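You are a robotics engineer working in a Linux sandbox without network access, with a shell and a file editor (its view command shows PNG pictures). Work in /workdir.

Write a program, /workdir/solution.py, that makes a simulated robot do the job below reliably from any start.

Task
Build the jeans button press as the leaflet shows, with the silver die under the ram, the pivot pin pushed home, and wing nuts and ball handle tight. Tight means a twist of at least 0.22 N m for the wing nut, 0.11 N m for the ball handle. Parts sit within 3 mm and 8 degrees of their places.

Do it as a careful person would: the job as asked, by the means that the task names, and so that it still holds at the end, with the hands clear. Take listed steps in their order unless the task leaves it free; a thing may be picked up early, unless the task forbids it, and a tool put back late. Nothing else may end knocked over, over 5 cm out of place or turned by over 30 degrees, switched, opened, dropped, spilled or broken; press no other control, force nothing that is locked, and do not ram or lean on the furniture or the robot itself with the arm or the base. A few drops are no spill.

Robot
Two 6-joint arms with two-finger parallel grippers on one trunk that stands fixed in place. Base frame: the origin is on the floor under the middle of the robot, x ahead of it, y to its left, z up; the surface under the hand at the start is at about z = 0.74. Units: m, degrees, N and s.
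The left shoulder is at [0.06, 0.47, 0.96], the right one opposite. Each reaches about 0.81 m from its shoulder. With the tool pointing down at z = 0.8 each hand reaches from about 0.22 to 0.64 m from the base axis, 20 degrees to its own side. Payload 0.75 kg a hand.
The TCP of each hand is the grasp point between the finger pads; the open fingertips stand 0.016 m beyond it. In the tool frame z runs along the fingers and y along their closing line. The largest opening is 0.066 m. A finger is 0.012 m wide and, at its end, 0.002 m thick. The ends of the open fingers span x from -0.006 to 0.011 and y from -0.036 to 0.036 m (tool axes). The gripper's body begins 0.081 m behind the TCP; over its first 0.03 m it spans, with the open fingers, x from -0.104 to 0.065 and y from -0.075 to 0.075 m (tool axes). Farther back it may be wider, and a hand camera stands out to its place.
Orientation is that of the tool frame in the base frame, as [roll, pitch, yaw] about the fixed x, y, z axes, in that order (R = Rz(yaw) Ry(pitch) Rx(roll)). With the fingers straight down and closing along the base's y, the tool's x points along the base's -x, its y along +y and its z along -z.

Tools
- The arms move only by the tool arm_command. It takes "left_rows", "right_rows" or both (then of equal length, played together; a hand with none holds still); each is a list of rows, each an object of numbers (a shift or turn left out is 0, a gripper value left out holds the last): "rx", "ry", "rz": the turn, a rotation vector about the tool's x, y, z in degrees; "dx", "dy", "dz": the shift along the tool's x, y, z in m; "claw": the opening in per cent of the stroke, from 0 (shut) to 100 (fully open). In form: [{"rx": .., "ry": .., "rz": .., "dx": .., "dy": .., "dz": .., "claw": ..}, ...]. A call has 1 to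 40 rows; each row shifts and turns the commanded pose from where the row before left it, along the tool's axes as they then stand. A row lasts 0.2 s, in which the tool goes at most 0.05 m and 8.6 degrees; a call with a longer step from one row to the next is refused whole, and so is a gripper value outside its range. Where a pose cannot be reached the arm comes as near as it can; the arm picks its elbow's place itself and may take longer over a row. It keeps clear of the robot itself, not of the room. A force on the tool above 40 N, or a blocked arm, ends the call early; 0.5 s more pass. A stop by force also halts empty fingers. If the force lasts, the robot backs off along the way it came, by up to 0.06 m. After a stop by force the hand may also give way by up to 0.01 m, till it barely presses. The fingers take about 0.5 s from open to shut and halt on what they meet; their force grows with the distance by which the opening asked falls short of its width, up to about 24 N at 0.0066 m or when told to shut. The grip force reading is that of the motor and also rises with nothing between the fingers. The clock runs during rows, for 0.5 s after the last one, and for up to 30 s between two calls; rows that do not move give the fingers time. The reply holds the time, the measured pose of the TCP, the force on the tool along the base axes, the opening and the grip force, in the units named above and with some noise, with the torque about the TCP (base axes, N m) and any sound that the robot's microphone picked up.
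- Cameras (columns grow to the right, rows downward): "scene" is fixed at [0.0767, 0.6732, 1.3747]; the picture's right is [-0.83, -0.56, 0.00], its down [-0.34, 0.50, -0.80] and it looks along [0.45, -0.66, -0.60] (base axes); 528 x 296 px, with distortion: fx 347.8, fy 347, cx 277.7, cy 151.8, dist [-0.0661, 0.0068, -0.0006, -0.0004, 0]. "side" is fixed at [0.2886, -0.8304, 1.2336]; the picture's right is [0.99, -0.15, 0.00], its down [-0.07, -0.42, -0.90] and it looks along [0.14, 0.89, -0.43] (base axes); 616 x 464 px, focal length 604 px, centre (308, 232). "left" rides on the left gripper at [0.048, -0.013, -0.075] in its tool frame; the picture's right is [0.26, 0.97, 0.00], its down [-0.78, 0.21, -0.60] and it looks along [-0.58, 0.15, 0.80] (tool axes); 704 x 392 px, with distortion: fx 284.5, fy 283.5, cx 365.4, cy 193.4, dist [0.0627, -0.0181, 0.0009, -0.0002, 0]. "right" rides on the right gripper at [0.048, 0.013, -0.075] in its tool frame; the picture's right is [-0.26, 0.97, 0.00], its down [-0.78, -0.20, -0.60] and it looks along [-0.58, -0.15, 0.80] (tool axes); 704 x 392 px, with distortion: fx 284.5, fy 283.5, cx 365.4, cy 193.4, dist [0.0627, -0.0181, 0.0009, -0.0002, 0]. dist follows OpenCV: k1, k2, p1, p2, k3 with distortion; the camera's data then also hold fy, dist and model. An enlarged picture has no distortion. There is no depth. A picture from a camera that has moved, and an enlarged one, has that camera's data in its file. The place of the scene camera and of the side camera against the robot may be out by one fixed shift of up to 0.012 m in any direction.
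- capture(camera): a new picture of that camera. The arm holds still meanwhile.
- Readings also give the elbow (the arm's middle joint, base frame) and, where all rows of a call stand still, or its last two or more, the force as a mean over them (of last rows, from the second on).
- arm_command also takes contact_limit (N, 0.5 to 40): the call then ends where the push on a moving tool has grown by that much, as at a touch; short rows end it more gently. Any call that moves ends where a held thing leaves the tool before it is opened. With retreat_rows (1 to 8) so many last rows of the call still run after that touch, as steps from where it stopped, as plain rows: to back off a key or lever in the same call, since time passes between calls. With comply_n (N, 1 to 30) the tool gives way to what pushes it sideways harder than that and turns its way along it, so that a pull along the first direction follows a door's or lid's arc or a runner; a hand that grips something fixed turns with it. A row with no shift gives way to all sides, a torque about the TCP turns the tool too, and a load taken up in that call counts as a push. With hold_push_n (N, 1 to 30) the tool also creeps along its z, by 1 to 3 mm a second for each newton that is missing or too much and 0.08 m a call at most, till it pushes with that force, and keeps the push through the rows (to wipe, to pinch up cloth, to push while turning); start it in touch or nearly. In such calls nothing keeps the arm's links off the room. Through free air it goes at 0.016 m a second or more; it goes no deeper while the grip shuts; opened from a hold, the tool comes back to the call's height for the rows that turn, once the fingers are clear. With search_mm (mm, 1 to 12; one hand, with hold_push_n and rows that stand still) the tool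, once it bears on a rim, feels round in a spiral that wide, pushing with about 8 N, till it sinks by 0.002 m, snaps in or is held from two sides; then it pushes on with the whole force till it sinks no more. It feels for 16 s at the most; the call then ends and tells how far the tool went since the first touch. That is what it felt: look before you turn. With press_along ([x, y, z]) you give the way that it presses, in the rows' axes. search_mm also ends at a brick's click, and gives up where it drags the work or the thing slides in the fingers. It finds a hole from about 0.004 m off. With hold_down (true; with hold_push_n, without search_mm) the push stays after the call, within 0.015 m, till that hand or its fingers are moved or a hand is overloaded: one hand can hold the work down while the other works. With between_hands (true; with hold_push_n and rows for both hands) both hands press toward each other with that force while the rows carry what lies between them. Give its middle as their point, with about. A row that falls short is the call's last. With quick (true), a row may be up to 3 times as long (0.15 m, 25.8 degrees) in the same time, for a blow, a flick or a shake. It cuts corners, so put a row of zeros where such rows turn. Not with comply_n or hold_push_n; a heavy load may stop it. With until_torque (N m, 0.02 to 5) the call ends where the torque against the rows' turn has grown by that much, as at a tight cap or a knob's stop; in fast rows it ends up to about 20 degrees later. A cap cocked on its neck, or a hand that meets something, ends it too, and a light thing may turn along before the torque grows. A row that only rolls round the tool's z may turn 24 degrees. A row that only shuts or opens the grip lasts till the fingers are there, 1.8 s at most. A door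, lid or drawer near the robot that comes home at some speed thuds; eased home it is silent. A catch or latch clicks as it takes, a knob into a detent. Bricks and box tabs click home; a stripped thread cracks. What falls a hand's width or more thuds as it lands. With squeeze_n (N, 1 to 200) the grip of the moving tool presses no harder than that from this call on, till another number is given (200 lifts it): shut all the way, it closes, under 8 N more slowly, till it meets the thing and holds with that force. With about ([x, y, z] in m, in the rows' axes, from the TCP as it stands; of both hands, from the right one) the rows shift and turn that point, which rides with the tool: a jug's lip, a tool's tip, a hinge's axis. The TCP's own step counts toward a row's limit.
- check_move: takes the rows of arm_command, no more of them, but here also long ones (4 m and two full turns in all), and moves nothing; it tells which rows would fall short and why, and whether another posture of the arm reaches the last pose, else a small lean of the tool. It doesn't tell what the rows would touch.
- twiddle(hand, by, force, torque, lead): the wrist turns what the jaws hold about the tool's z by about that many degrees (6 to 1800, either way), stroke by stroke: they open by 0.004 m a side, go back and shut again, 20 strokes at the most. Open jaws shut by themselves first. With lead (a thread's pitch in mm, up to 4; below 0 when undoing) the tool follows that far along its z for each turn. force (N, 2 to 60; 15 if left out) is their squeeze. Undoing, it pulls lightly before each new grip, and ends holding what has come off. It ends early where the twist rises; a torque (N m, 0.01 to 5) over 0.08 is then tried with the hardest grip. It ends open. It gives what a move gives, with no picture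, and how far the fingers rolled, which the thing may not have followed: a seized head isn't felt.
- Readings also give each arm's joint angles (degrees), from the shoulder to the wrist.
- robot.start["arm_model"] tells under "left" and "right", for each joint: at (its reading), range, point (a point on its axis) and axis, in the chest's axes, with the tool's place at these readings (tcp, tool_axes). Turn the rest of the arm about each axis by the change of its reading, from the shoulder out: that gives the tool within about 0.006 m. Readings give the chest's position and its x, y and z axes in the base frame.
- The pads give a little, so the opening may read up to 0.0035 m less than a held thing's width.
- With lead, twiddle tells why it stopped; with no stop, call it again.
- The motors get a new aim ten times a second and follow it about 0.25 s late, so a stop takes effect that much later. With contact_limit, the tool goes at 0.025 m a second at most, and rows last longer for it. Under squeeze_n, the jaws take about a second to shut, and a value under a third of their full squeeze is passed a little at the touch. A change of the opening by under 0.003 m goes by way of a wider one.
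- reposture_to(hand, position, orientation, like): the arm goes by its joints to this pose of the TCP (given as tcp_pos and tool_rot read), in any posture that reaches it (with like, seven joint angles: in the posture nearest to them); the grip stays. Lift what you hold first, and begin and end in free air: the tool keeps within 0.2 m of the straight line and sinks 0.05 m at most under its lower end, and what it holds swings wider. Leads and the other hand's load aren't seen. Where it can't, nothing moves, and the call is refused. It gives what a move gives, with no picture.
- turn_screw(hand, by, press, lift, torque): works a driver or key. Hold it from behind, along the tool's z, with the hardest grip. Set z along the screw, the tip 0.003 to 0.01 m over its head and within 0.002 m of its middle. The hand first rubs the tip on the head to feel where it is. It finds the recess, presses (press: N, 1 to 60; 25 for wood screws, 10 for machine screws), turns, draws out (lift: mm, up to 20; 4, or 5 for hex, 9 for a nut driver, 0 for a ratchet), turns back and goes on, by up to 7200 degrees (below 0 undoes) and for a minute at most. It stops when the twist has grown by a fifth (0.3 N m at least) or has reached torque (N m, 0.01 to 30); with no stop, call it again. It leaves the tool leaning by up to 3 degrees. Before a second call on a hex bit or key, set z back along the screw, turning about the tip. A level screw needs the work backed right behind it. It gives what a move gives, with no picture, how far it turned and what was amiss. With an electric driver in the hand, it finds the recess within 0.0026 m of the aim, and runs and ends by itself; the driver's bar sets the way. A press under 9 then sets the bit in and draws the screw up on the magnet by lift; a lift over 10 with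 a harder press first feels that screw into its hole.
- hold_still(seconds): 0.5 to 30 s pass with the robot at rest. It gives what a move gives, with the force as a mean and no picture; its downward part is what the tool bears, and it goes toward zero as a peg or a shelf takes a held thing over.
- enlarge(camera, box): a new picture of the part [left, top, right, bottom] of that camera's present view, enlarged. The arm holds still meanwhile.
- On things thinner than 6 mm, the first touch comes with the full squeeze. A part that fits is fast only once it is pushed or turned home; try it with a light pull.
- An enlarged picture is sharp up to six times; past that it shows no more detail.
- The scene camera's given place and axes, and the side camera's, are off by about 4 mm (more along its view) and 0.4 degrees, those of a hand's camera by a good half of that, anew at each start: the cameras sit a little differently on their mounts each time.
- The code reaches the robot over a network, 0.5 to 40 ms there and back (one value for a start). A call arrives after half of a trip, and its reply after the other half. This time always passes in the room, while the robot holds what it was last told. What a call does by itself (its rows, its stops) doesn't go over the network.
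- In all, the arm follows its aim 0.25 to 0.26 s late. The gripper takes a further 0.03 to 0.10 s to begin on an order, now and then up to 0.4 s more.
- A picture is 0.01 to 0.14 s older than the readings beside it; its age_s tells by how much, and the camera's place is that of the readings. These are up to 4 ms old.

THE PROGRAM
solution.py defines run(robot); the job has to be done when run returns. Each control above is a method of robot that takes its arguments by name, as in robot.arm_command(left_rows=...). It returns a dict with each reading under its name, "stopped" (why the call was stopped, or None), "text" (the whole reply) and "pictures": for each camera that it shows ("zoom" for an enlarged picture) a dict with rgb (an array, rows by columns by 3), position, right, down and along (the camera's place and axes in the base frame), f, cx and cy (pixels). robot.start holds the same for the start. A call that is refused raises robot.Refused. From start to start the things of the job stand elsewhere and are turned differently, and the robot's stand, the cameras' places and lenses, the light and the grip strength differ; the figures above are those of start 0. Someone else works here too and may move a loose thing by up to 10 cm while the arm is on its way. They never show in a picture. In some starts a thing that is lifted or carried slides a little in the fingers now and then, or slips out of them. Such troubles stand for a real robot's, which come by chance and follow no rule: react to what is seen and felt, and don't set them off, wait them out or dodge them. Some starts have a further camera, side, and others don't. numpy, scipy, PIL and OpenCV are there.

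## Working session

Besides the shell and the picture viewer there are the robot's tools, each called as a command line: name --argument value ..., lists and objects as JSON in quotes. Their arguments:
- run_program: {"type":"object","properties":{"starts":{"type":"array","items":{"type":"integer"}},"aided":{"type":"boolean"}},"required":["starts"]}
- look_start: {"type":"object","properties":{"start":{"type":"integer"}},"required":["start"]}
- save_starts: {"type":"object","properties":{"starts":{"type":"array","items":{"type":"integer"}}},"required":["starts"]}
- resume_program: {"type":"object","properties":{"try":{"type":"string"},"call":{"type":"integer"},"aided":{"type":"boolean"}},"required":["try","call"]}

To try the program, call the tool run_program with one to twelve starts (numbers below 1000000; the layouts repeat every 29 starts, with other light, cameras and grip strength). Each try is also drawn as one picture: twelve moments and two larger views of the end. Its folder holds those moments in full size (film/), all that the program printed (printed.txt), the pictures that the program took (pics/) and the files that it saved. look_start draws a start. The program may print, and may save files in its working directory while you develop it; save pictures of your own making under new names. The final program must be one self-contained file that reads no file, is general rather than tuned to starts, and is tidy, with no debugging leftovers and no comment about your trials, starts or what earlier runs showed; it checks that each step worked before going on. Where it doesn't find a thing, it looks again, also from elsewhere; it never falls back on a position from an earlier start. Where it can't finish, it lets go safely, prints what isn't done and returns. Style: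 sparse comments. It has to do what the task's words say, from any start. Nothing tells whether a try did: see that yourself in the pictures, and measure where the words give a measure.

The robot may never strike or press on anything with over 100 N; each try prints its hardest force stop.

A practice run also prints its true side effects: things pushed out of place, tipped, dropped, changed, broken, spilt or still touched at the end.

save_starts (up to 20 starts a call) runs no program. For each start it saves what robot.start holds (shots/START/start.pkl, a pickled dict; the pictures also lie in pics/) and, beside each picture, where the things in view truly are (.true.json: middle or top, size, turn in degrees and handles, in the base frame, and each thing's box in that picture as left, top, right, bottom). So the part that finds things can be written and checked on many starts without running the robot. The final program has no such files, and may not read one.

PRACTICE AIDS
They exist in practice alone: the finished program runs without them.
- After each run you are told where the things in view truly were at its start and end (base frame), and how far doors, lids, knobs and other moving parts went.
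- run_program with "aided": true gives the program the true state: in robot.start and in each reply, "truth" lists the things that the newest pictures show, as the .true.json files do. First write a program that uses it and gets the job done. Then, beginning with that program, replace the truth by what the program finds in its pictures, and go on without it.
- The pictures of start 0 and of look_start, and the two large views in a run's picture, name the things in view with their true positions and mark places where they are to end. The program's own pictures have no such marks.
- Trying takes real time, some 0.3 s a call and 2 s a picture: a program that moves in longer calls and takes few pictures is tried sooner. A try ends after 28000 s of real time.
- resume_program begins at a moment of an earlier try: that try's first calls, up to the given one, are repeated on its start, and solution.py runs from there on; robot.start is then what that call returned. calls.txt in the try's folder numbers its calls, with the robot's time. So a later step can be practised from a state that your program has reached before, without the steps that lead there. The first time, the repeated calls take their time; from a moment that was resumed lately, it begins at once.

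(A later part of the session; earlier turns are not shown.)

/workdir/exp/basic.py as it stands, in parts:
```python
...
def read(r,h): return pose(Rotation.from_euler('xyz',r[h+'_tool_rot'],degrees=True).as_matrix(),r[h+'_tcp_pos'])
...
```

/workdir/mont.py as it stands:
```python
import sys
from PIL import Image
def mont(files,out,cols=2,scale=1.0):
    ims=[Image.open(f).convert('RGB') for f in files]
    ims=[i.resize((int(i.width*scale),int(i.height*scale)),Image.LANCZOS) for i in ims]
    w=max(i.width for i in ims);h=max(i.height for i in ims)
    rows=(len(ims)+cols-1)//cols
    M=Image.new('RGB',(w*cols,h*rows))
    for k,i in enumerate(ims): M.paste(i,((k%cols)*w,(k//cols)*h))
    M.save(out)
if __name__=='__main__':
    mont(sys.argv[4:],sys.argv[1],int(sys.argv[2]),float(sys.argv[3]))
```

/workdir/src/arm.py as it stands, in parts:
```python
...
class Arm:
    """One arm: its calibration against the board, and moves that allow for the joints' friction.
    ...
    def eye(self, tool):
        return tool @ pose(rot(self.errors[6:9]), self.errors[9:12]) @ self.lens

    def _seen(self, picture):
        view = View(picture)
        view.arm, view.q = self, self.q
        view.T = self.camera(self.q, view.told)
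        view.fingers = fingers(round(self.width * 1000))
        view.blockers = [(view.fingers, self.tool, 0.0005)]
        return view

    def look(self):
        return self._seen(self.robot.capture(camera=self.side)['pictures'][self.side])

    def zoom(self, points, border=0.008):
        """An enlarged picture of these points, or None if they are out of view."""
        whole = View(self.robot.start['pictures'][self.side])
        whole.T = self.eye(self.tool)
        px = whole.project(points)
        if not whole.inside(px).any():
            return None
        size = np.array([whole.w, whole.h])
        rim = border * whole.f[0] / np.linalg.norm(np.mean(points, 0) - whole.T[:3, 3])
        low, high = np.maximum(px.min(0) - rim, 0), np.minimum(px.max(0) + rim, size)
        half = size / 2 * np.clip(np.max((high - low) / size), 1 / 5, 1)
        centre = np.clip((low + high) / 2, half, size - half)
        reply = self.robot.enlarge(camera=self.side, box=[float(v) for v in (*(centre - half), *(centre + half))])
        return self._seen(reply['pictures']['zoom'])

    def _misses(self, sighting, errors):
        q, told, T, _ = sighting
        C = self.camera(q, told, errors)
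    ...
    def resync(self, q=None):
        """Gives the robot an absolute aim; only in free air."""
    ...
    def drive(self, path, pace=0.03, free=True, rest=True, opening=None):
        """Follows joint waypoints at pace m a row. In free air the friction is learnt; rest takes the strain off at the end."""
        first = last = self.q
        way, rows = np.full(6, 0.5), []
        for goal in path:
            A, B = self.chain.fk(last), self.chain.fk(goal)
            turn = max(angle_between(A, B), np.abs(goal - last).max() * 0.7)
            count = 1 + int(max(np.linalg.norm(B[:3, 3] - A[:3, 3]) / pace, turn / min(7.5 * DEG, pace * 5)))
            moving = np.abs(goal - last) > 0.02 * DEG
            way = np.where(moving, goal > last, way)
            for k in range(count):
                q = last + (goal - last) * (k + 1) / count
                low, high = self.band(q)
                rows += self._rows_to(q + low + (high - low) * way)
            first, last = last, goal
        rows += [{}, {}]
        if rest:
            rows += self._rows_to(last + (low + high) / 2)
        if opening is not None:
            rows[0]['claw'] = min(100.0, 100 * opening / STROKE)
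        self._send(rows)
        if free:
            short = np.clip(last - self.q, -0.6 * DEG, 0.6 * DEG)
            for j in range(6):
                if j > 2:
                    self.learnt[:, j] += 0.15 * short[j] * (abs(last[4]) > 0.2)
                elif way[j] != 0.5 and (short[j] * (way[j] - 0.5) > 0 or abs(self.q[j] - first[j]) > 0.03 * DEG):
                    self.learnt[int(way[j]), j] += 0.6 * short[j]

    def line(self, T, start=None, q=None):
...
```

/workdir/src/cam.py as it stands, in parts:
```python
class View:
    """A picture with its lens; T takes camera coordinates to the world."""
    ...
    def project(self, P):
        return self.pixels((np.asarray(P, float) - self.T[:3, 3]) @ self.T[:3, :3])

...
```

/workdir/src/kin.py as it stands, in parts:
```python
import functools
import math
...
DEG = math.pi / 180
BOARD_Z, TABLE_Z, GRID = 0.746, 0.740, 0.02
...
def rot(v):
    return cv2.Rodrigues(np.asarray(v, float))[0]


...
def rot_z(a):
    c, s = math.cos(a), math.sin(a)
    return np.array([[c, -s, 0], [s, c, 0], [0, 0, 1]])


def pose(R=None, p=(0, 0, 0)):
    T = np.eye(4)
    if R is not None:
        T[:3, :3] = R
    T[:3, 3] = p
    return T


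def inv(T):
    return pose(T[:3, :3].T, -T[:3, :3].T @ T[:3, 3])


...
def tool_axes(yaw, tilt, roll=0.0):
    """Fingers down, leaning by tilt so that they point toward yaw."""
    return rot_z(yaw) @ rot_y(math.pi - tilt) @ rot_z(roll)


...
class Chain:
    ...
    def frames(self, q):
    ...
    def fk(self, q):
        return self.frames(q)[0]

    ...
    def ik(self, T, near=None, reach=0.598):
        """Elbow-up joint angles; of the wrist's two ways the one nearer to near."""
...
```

```bash
cd /workdir; cat runs/008_start0/notes.txt; grep -E 'settle|cpu|>>|False' runs/008_start13/notes.txt;  grep -E 'cpu|>>|False' runs/008_start15/notes.txt; python3 mont.py tmp/a.png 3 0.75 $(ls runs/008_start15/pics/*_left.png | tail -9) $(ls runs/008_start15/pics/*_right.png | tail -9)
```

```text
left err [ 0.5  0.7 -1. ] False [0. 0. 0. 0. 0. 0. 0. 0. 0.] [0. 0. 0. 0. 0. 0.] 0.0487
left err [-0.2 -0.6  3.5] True [ 1.06  0.09 -0.54 -1.39 -0.31 -1.07  0.09  0.08 -0.1 ] [-0.34 -0.26 -0.1   6.45 -2.24  0.29] 0.0635
left err [-1.66 -0.95  0.86] True [ 0.75  0.66 -1.02 -1.2  -0.36 -1.43  0.3   0.21 -0.14] [-1.43 -1.42 -0.22  2.83  0.58  0.69] 0.0699
left err [ 2.47  1.26 -1.58] True [ 0.63  0.35 -0.77 -1.19 -0.33 -1.55  0.29  0.26 -0.15] [-2.48 -1.46 -0.03  3.63  0.39  0.6 ] 0.0797
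left err [ 0.09 -0.31 -0.92] True [ 0.46  0.15 -0.39 -1.21 -0.5  -1.71  0.28  0.24 -0.17] [-3.17 -1.36 -0.73  4.6   0.56  0.54] 0.102
left err [-0.97 -0.06  0.83] True [ 0.47  0.14 -0.39 -1.24 -0.54 -1.7   0.23  0.28 -0.17] [-3.23 -1.37 -0.56  4.48  0.7   0.72] 0.101
left err [-2.12 -0.63 -1.8 ] True [ 0.48  0.14 -0.42 -1.26 -0.5  -1.68  0.23  0.25 -0.16] [-3.08 -1.42 -0.61  4.6   0.79  0.46] 0.081
left err [ 0.25  1.55 -0.87] True [ 0.47  0.16 -0.44 -1.26 -0.47 -1.69  0.23  0.24 -0.16] [-3.12 -1.51 -0.6   4.6   0.92  0.4 ] 0.0996
left err [-0.08 -0.73  0.68] True [ 0.48  0.19 -0.36 -1.27 -0.59 -1.68  0.23  0.24 -0.16] [-3.2  -1.5  -0.75  4.52  0.95  1.06] 0.127
[ 1.25  1.84 -0.09 -0.26  0.2  -0.09]
[ 0.2  -0.12 -0.11  0.03  0.03  0.03]
[ 0.29 -0.44 -0.16  0.05  0.03  0.02]
[ 0.31 -0.4   0.57  0.02  0.11  0.04]
[ 0.64 -0.94  1.29  0.16  0.16  0.08]
[ 0.11  0.66 -0.64 -0.12 -0.   -0.02]
[ 0.29 -0.58 -0.11  0.11  0.03  0.01]
[ 0.27 -0.03  0.24 -0.01  0.06 -0.04]
settle [ 1.   0.2 -1.7] [-0.7  0.2  5. ] [-1.3 -0.3  3.5] [-0.7  0.4 -1.1] [-0.4 -1.4 -1.3] [-1.  -0.3 -0.4] [-1.3  0.5  0.1] [-0.1 -0.8 -3.4] [0.2 1.5 0.6] [ 0.03 -0.08  0.32 -0.1  -0.15  0.1  -0.06 -0.01  0.12 -0.1  -0.15  0.1 ]
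settle [-2.4 -2.8 -2.3] [0.2 1.4 2.5] [-1.6 -0.7 -0. ] [-1.3  0.9 -1.6] [-1.4  2.4 -3.1] [ 0.1 -1.7 -1.8] [ 1.  -0.2  2.1] [-0.8 -0.1  1.1] [-1.3  0.2  0.4] [ 0.11  0.05 -0.01 -0.03 -0.22 -0.01 -0.09  0.37 -0.32 -0.03 -0.22 -0.01]
settle [3.  0.7 0.8] [-1.8 -0.9 -1.9] [-1.5 -0.9 -1.5] [-1.1  0.8 -3.8] [-0.6  1.   1.6] [-1.1  1.1  0.3] [ 1.1 -1.9  2.3] [ 1.  -0.3 -0.8] [ 0.9  0.6 -0.8] [ 0.1   0.   -0.34  0.1  -0.27 -0.14 -0.12  0.13  0.14  0.1  -0.27 -0.14]
settle [ 0.4  1.9 -0.4] [-1.7  0.2 -1.8] [-0.6 -0.3 -0.2] [ 1.4 -0.5  0.2] [ 1.7 -0.1  1.8] [-0.2  0.5 -0.7] [ 0.   1.8 -0.7] [0.4 0.9 0.3] [ 1.   0.4 -0.7] [-0.04 -0.06 -0.26 -0.06 -0.1  -0.04 -0.05 -0.02 -0.01 -0.06 -0.1  -0.04]
settle [-0.3  1.4 -0.7] [-1.1 -1.   1.7] [-0.5 -1.2 -0.3] [-0.  -0.3 -0.3] [ 0.3 -0.3  0.6] [0.3 0.3 2.6] [-2.6  0.7 -2. ] [-1.1  0.9 -1.8] [ 1.1 -0.1 -1. ] [-0.06  0.01 -0.53  0.03 -0.06 -0.07 -0.08  0.29 -0.28  0.03 -0.06 -0.07]
right err [-0.5 -1.4 -1. ] False [0. 0. 0. 0. 0. 0. 0. 0. 0.] [0. 0. 0. 0. 0. 0.] 0.0349
right err [2.1 2.6 1.8] True [ 0.36 -0.03  0.44 -1.81  0.51 -0.37  0.15 -0.08 -0.04] [ 0.24 -0.19 -0.09 -4.52 -1.96  0.27] 0.0475
right err [-1.75  0.18  0.39] True [ 0.9  -0.14  0.22 -2.83  0.6   0.35  0.29 -0.01  0.03] [ 0.    0.61 -0.28 -8.71  2.24  0.84] 0.0709
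right err [-0.36  3.55 -0.37] True [ 1.08 -0.01  0.25 -3.06  0.37  0.58  0.14  0.03  0.06] [ 0.56  0.08 -0.2  -9.47  2.41  1.61] 0.0737
right err [-2.2   0.04 -0.96] True [ 1.07  0.13  0.12 -3.11  0.44  0.57  0.09 -0.02  0.06] [ 0.93  0.03 -0.54 -9.68  2.53  1.51] 0.099
right err [-4.06  0.66 -0.17] True [ 1.02  0.19 -0.11 -3.19  0.54  0.52  0.06  0.06  0.05] [  1.19   0.2   -0.39 -10.42   2.61   0.83] 0.0895
right err [-1.06 -0.26  1.18] True [ 1.    0.23 -0.26 -3.26  0.57  0.52  0.04  0.18  0.05] [  1.45   0.31  -0.17 -10.8    2.51   0.58] 0.105
right err [-0.76 -0.39  0.05] True [ 0.99  0.24 -0.29 -3.27  0.6   0.52  0.03  0.17  0.05] [  1.57   0.26  -0.09 -10.77   2.74   0.79] 0.103
right err [-0.38 -0.13 -1.  ] True [ 1.    0.28 -0.36 -3.29  0.67  0.53  0.    0.14  0.05] [  1.71   0.13   0.05 -10.72   2.84   0.84] 0.124
[ 0.85 -1.05 -0.82  0.14  0.12  0.06]
[ 0.24 -0.48 -0.11  0.12  0.08  0.04]
[ 0.25 -0.44  0.09  0.05  0.02 -0.02]
[ 0.25  0.18  0.1  -0.01  0.07 -0.04]
[ 0.18  0.6   0.48 -0.08  0.03  0.01]
[ 0.1   0.51  0.36 -0.14 -0.02  0.01]
[ 0.71  0.43  0.29 -0.07  0.11 -0.04]
[ 0.16  0.05  0.07 -0.02  0.04 -0.01]
settle [-0.2  1.  -0.4] [1.8 0.3 0.9] [-0.6 -0.3 -2.8] [-0.1 -0.8 -2.2] [1.5 1.1 0.7] [-1.1  1.  -0.4] [-0.5 -0.4  0.9] [-1.4 -1.2 -0. ] [ 1.   0.8 -0.6] [ 0.06 -0.26 -0.02  0.3  -0.04 -0.34 -0.3  -0.09  0.26  0.3  -0.04 -0.34]
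settle [-3.7 -0.1 -0.7] [-1.1 -1.1 -1.2] [ 0.3 -0.5  0.7] [ 0.  -0.5  0.2] [ 0.  -1.2  0.5] [-0.7 -0.5 -4.2] [ 0.7 -0.4  2.7] [ 0.3 -1.3  0.3] [-0.4 -1.   0.2] [ 0.07 -0.15 -0.28  0.52 -0.05 -0.58 -0.09  0.1   0.09  0.52 -0.05 -0.58]
settle [-0.2  0.2  2.3] [-0.9  0.7 -1.5] [0.6 0.7 1. ] [-0.8  0.1 -1.2] [0.4 1.2 0.6] [0.6 1.1 0.3] [0.4 1.  0.8] [ 0.9 -0.1 -1.2] [ 0.7 -1.3  0.4] [ 0.08  0.01 -0.32  0.24  0.01 -0.26 -0.06 -0.16  0.24  0.24  0.01 -0.26]
settle [ 2.6 -1.2 -4.3] [-0.   1.9 -1. ] [1.4 0.3 1.3] [-0.2 -0.1  2. ] [-0.7  0.5  1.6] [ 1.1 -0.4  0.4] [-0.5 -1.1 -0.6] [-2.1 -0.1 -1.9] [-0.2 -0.5  1.1] [ 0.24 -0.21 -0.17  0.24  0.06 -0.24 -0.13  0.02 -0.04  0.24  0.06 -0.24]
settle [0.3 1.3 2.1] [0.5 0.4 0.4] [0.3 1.2 0.4] [-0.7 -0.8 -0.7] [-0.  0. -0.] [0.4 0.9 0.3] [-0.4  0.2 -0.9] [-0.5 -0.1  1.4] [0.9 0.3 0.6] [ 0.04 -0.14 -0.03  0.25  0.   -0.23 -0.11  0.06  0.01  0.25  0.   -0.23]
cpu 3.11 clock 220
left err [ 0.5 -0.1 -1. ] False [0. 0. 0. 0. 0. 0. 0. 0. 0.] [0. 0. 0. 0. 0. 0.] 0.0658
left err [3.2 0.2 2.6] False [0. 0. 0. 0. 0. 0. 0. 0. 0.] [0. 0. 0. 0. 0. 0.] 0.0637
left err [-2.   2.2  1.8] False [0. 0. 0. 0. 0. 0. 0. 0. 0.] [0. 0. 0. 0. 0. 0.] 0.0677
left err [0.7  0.91 1.42] False [ 0.96  0.28 -0.88 -3.9  -1.04  0.34  0.06  0.27  0.03] [  0.63  -0.78   0.51 -13.33 -11.71  -0.66] 0.0561
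left err [-1.02 -0.97  1.51] False [ 0.96  0.28 -0.88 -3.9  -1.04  0.34  0.06  0.27  0.03] [  0.63  -0.78   0.51 -13.33 -11.71  -0.66] 0.0537
left err [-1.32  0.08  0.18] False [ 0.96  0.28 -0.88 -3.9  -1.04  0.34  0.06  0.27  0.03] [  0.63  -0.78   0.51 -13.33 -11.71  -0.66] 0.0545
settle [-0.8  0.2 -3. ] [-0.8 -0.4 -0.4] [-0.6 -0.4 -0. ] [-0.4  0.6  0.3] [ 0.1  0.7 -0.2] [-0.6  0.8  0.7] [ 0.8  0.2 -0. ] [-0.5 -0.2 -1.2] [-0.4 -1.1 -0.3] [ 0.11  0.12 -0.52 -0.01  0.02  0.08 -0.17  0.08 -0.01 -0.01  0.02  0.08]
settle [-0.3  0.1 -0.4] [-0.2  0.5  0.1] [-0.1 -0.1  0.2] [-0.1  0.1  0.2] [ 0.4 -0.7  0.3] [-1.   0.5 -1.3] [ 0.3 -1.   0.6] [ 1.4 -0.1 -0. ] [0.5 0.2 0.7] [ 0.16  0.14 -0.52 -0.16 -0.01  0.26 -0.1  -0.02  0.06 -0.16 -0.01  0.26]
settle [-0.3  1.8 -0.6] [ 0.1 -0.1 -0.7] [ 1.  -0.8  0.7] [-0.4  0.8 -1.1] [0.8 0.3 0.6] [-0.3  0.3 -1.6] [ 0.6 -0.9  0.8] [-0.3  0.3  0.8] [-1.7  0.2  0.1] [ 0.12  0.01 -0.4  -0.51  0.05  0.56  0.02  0.1  -0.17 -0.51  0.05  0.56]
settle [ 0.8  1.7 -0.6] [ 0.9 -1.5  0.1] [ 0.3  1.8 -0.1] [ 0.  -1.  -0.6] [ 0.6 -0.7 -0.7] [-0.6  1.6 -1.1] [-1.   0.9 -0.3] [-0.1 -1.   0.6] [-0.8 -0.2  0.5] [-0.02 -0.17 -0.32 -0.13 -0.01  0.14 -0.2   0.07 -0.06 -0.13 -0.01  0.14]
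settle [0.4 0.6 0.1] [ 0.5 -0.6  0.5] [0.8 0.1 1.2] [ 0.3  0.1 -0.2] [ 1.  -0.4  2.3] [ 0.8 -0.3 -0.1] [ 0.4 -0.5  0.3] [-0.8 -0.6  0.7] [-0.2  0.5  0.3] [-0.06 -0.09 -0.19 -0.08  0.01 -0.01 -0.17  0.    0.22 -0.08  0.01 -0.01]
right err [ 0.6  0.9 -1. ] False [0. 0. 0. 0. 0. 0. 0. 0. 0.] [0. 0. 0. 0. 0. 0.] 0.0587
right err [ 1.8 -0.5  1.6] False [0. 0. 0. 0. 0. 0. 0. 0. 0.] [0. 0. 0. 0. 0. 0.] 0.0612
settle [-0.1 -1.4 -2.8] [1.6 0.5 0.6] [ 0.9 -0.3 -1.4] [ 0.1 -2.   1.4] [-1.   0.3  0.5] [-0.4  0.1 -1.3] [-0.1 -1.   0.7] [ 0.1  0.2 -1. ] [ 0.2  0.6 -0.3] [ 0.17 -0.07 -0.45  0.03  0.27  0.16  0.07 -0.   -0.08  0.03  0.27  0.16]
settle [-2.6  1.1 -1.5] [-2.6  0.1 -2.5] [ 0.3  1.6 -1.3] [ 0.2 -0.9 -1. ] [0.3 1.3 0. ] [-0.8 -0.4 -1.2] [ 1.2  0.2 -0.3] [ 1.  -0.   1.5] [-0.1 -1.2  0.4] [ 0.02 -0.18 -0.77  0.2   0.27 -0.03 -0.    0.1  -0.1   0.2   0.27 -0.03]
settle [0.5 0.4 1.9] [0.1 1.  0.5] [-2.6  1.1 -3.1] [-1.4 -0.5 -1.6] [ 0.8 -0.9  1.4] [ 0.5 -0.6  0.7] [ 0.5  0.3 -0.1] [-0.4  0.1 -0.1] [ 0.2 -0.5 -0.3] [ 0.11 -0.13 -0.76  0.14  0.3   0.01 -0.06  0.14 -0.38  0.14  0.3   0.01]
settle [ 0.8 -0.8  0.4] [1.  0.1 0.7] [0.4 1.4 0.3] [0.5 0.6 0.6] [-0.2  0.8 -0.1] [ 0.4 -0.   1.7] [-0.2 -0.3 -0.6] [-0.1 -0.4  0. ] [-0.3 -0.8 -0.4] [ 0.08 -0.16 -0.76  0.13  0.37 -0.04 -0.05  0.17 -0.29  0.13  0.37 -0.04]
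settle [-0.1  1.2  1.5] [ 0.6 -0.1  0.7] [ 1.  -0.5  1.1] [0.5 0.2 0.8] [ 0.8 -0.1  1.1] [ 0.1 -0.3 -0.8] [-0.4 -0.4 -1.6] [-0.7 -0.5 -0.8] [-0.6  0.8  0.4] [ 0.04 -0.05 -0.61  0.04  0.35  0.05 -0.02  0.12 -0.32  0.04  0.35  0.05]
cpu 3.02 clock 227
right err [ 0.7 -0.1  0. ] False [0. 0. 0. 0. 0. 0. 0. 0. 0.] [0. 0. 0. 0. 0. 0.] 0.0505
right err [0.4  0.39 1.13] False [ 0.26  0.15  0.29 -0.7   2.49  0.83  0.07  0.05  0.08] [  2.39   0.42  -2.81  18.59 -10.65   3.45] 0.0456
cpu 2.88 clock 90.5
```

View /workdir/tmp/a.png

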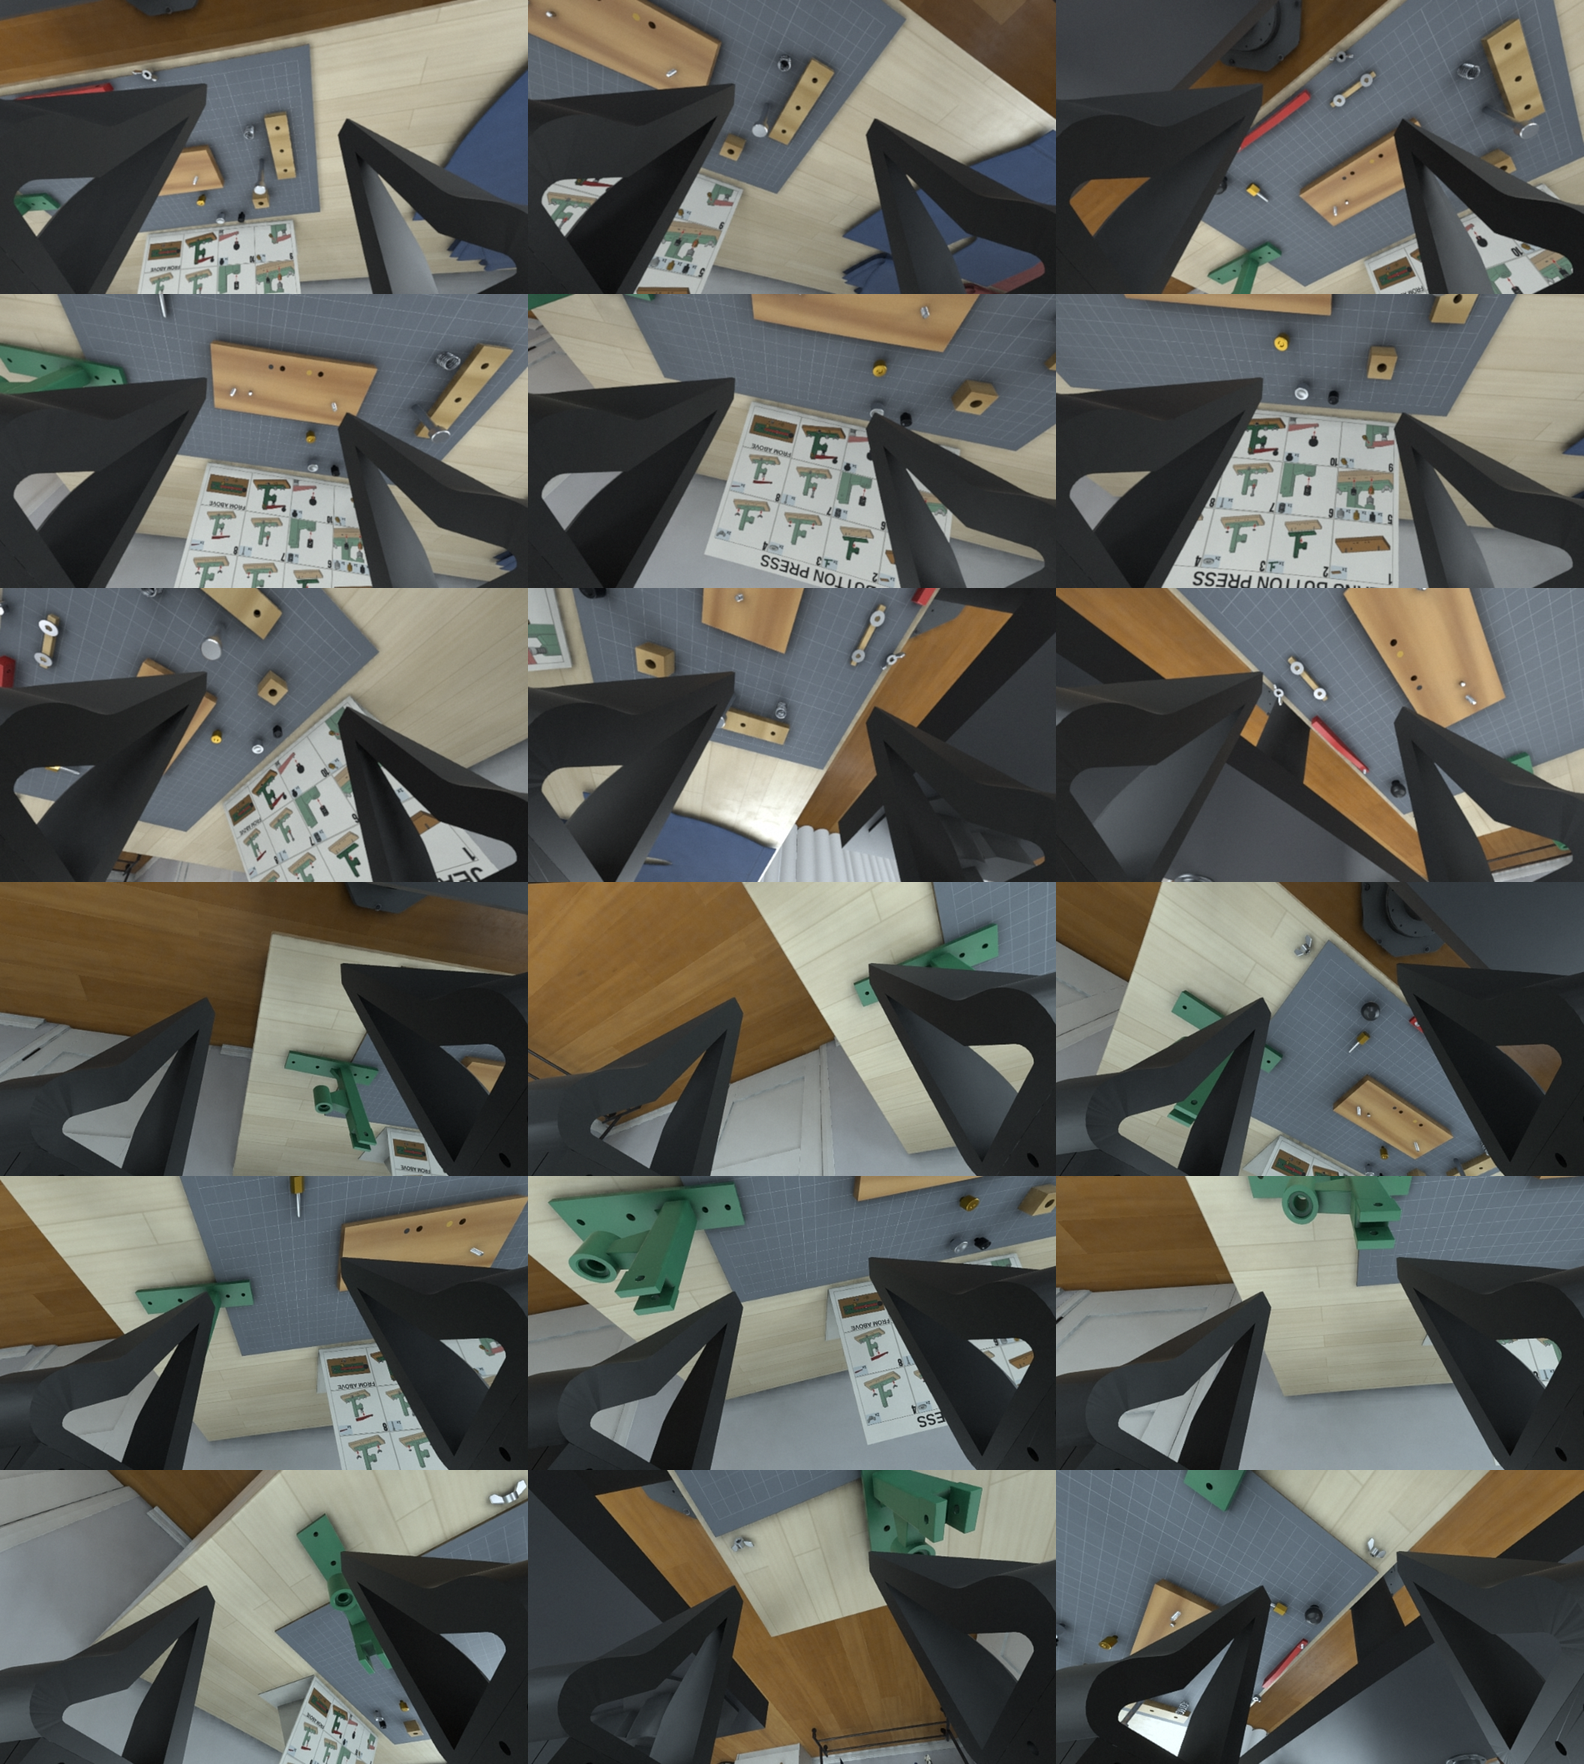

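```bash
cd /workdir
python3 - <<'E'
s=open('src/arm.py').read()
s=s.replace('''            short = np.clip(last - self.q, -0.6 * DEG, 0.6 * DEG)
            for j in range(6):
                if j > 2:
                    self.learnt[:, j] += 0.15 * short[j] * (abs(last[4]) > 0.2)
                elif way[j] != 0.5 and (short[j] * (way[j] - 0.5) > 0 or abs(self.q[j] - first[j]) > 0.03 * DEG):
                    self.learnt[int(way[j]), j] += 0.6 * short[j]
''','''            self._learn(first, last, way, 0.3 if rest else 0.5)

    def _learn(self, first, goal, way, gain):
        T, axes, points = self.chain.frames(self.q)
        short = goal - self.q
        short[:3] = np.linalg.solve(np.cross(axes, T[:3, 3] - points)[:3].T, self.chain.fk(goal)[:3, 3] - T[:3, 3])
        short = np.clip(short, -0.6 * DEG, 0.6 * DEG)
        self.learnt[:, 3:] += 0.06 * short[3:] * (abs(goal[4]) > 0.4)
        for j in range(3):
            if way[j] != 0.5:
                self.learnt[int(way[j]), j] += short[j] * gain * (1 if abs(goal[j] - first[j]) > 0.2 * DEG else 0.5)
''')
s=s.replace('''    def _seen(self, picture):''','''    def facing(self, point, distance, yaw, slant, spin=0.0):
        """The tool's pose at which its camera sees the point above the fingers, looking toward yaw."""
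        ray = rot_z(yaw) @ [math.sin(slant), 0, -math.cos(slant)]
        right = rot(ray * spin) @ rot_z(yaw)[:, 1]
        R = np.column_stack([right, np.cross(ray, right), ray]) @ rot([-0.38, 0, 0])
        return pose(R, point - ray * distance) @ inv(self.eye(np.eye(4)))

    def _seen(self, picture):''')
s=s.replace('''        centre = np.clip((low + high) / 2, half, size - half)
        reply = self.robot.enlarge(camera=self.side, box=[float(v) for v in (*(centre - half), *(centre + half))])
        return self._seen(reply['pictures']['zoom'])
''','''        centre = np.clip((low + high) / 2, half, size - half)
        return self.enlarged([*(centre - half), *(centre + half)])

    def enlarged(self, box):
        return self._seen(self.robot.enlarge(camera=self.side, box=[float(v) for v in box])['pictures']['zoom'])
''')
open('src/arm.py','w').write(s)
E
cat > exp/e6.py <<'E'


SURVEY = [(0.33, 0.38, 0), (0.48, 0.38, 0), (0.63, 0.36, 0), (0.63, 0.12, 0), (0.48, 0.12, 0), (0.32, 0.1, 0), (0.40, 0.05, 100), (0.45, 0.2, -110)]


def survey_pose(arm, x, y, spin):
    point = np.array([x, y * arm.sign, BOARD_Z])
    for slant, yaw, distance in itertools.product((12, 20, 28, 36, 44), (0, 15, 30), (0.31, 0.35, 0.39)):
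        T = arm.facing(point, distance, -yaw * DEG * arm.sign, slant * DEG, spin * DEG * arm.sign)
        q = arm.ik(T, reach=0.58)
        if q is not None and T[2, 3] > 0.97:
            return q


def main(robot):
    arms = [Arm(robot, s) for s in ('left', 'right')]
    park = lambda arm: arm.ik(pose(tool_axes(0.3 * arm.sign, 0), [0.22, 0.52 * arm.sign, 1.06]))
    for arm in arms:
        arm.resync()
        arm.drive([park(arm)])
    for arm in arms:
        for place in SURVEY:
            arm.drive([survey_pose(arm, *place)], pace=0.045)
            arm.look(); arm.enlarged([176, 0, 528, 196])
        arm.drive([park(arm)], pace=0.045)
E
sed -i 's/^import functools/import functools\nimport itertools/' src/kin.py
cat src/kin.py src/cam.py src/shapes.py src/fit.py src/arm.py src/devlog.py exp/e6.py > solution.py; python3 - <<'E'
from solution import *
import pickle
class R: start=pickle.load(open('shots/0/start.pkl','rb'))
np.set_printoptions(precision=3,suppress=True,linewidth=200)
for s in('left','right'):
    a=Arm(R,s)
    for p in SURVEY:
        q=survey_pose(a,*p); T=a.fk(q); v=View(R.start['pictures'][s]); v.T=a.eye(T)
        print(p,np.degrees(q).round(),T[:3,3],T[:3,2],v.project([p[0],p[1]*a.sign,0.746]))
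E
```

```text
(0.33, 0.38, 0) [-19. -13. 121.  -1.  75.  -4.] [0.312 0.38  0.972] [-0.052  0.001 -0.999] [364.891  78.708]
(0.48, 0.38, 0) [-12.  14.  89.  -1.  80.   3.] [0.462 0.38  0.972] [-0.052  0.001 -0.999] [364.891  78.708]
(0.63, 0.36, 0) [-13.  30.  57.   1.  88.   2.] [0.567 0.36  1.005] [ 0.088  0.001 -0.996] [364.891  78.708]
(0.63, 0.12, 0) [-36.  39.  45.   5.  84.  -6.] [0.535 0.145 0.994] [ 0.218 -0.058 -0.974] [364.891  78.708]
(0.48, 0.12, 0) [-40.  41.  45.  -1.  97. -10.] [0.462 0.125 0.972] [-0.05   0.014 -0.999] [364.891  78.708]
(0.32, 0.1, 0) [-56.  19.  82.  -2.  81. -40.] [0.302 0.1   0.972] [-0.052  0.001 -0.999] [364.891  78.708]
(0.4, 0.05, 100) [-65.  33.  54.  21.  95.  64.] [0.334 0.038 1.004] [ 0.303  0.182 -0.936] [364.891  78.708]
(0.45, 0.2, -110) [ -36.   -4.  108.   -2.   54. -129.] [0.385 0.228 1.003] [ 0.287 -0.243 -0.927] [364.891  78.708]
(0.33, 0.38, 0) [ 19. -13. 121.   1.  75.   4.] [ 0.311 -0.379  0.972] [-0.052 -0.    -0.999] [364.891  78.708]
(0.48, 0.38, 0) [12. 14. 89.  1. 80. -3.] [ 0.461 -0.379  0.972] [-0.052 -0.    -0.999] [364.891  78.708]
(0.63, 0.36, 0) [13. 30. 57. -1. 88. -2.] [ 0.566 -0.359  1.005] [ 0.087 -0.    -0.996] [364.891  78.708]
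(0.63, 0.12, 0) [36. 39. 45. -5. 84.  6.] [ 0.534 -0.145  0.994] [ 0.217  0.058 -0.974] [364.891  78.708]
(0.48, 0.12, 0) [40. 40. 45.  1. 97. 11.] [ 0.462 -0.124  0.972] [-0.05  -0.014 -0.999] [364.891  78.708]
(0.32, 0.1, 0) [56. 19. 82.  2. 81. 41.] [ 0.301 -0.099  0.972] [-0.052 -0.    -0.999] [364.891  78.708]
(0.4, 0.05, 100) [ 65.  33.  54. -21.  95. -64.] [ 0.334 -0.038  1.004] [ 0.303 -0.183 -0.935] [364.891  78.708]
(0.45, 0.2, -110) [ 36.  -4. 108.   2.  54. 129.] [ 0.386 -0.227  1.004] [ 0.287  0.243 -0.926] [364.891  78.708]
```

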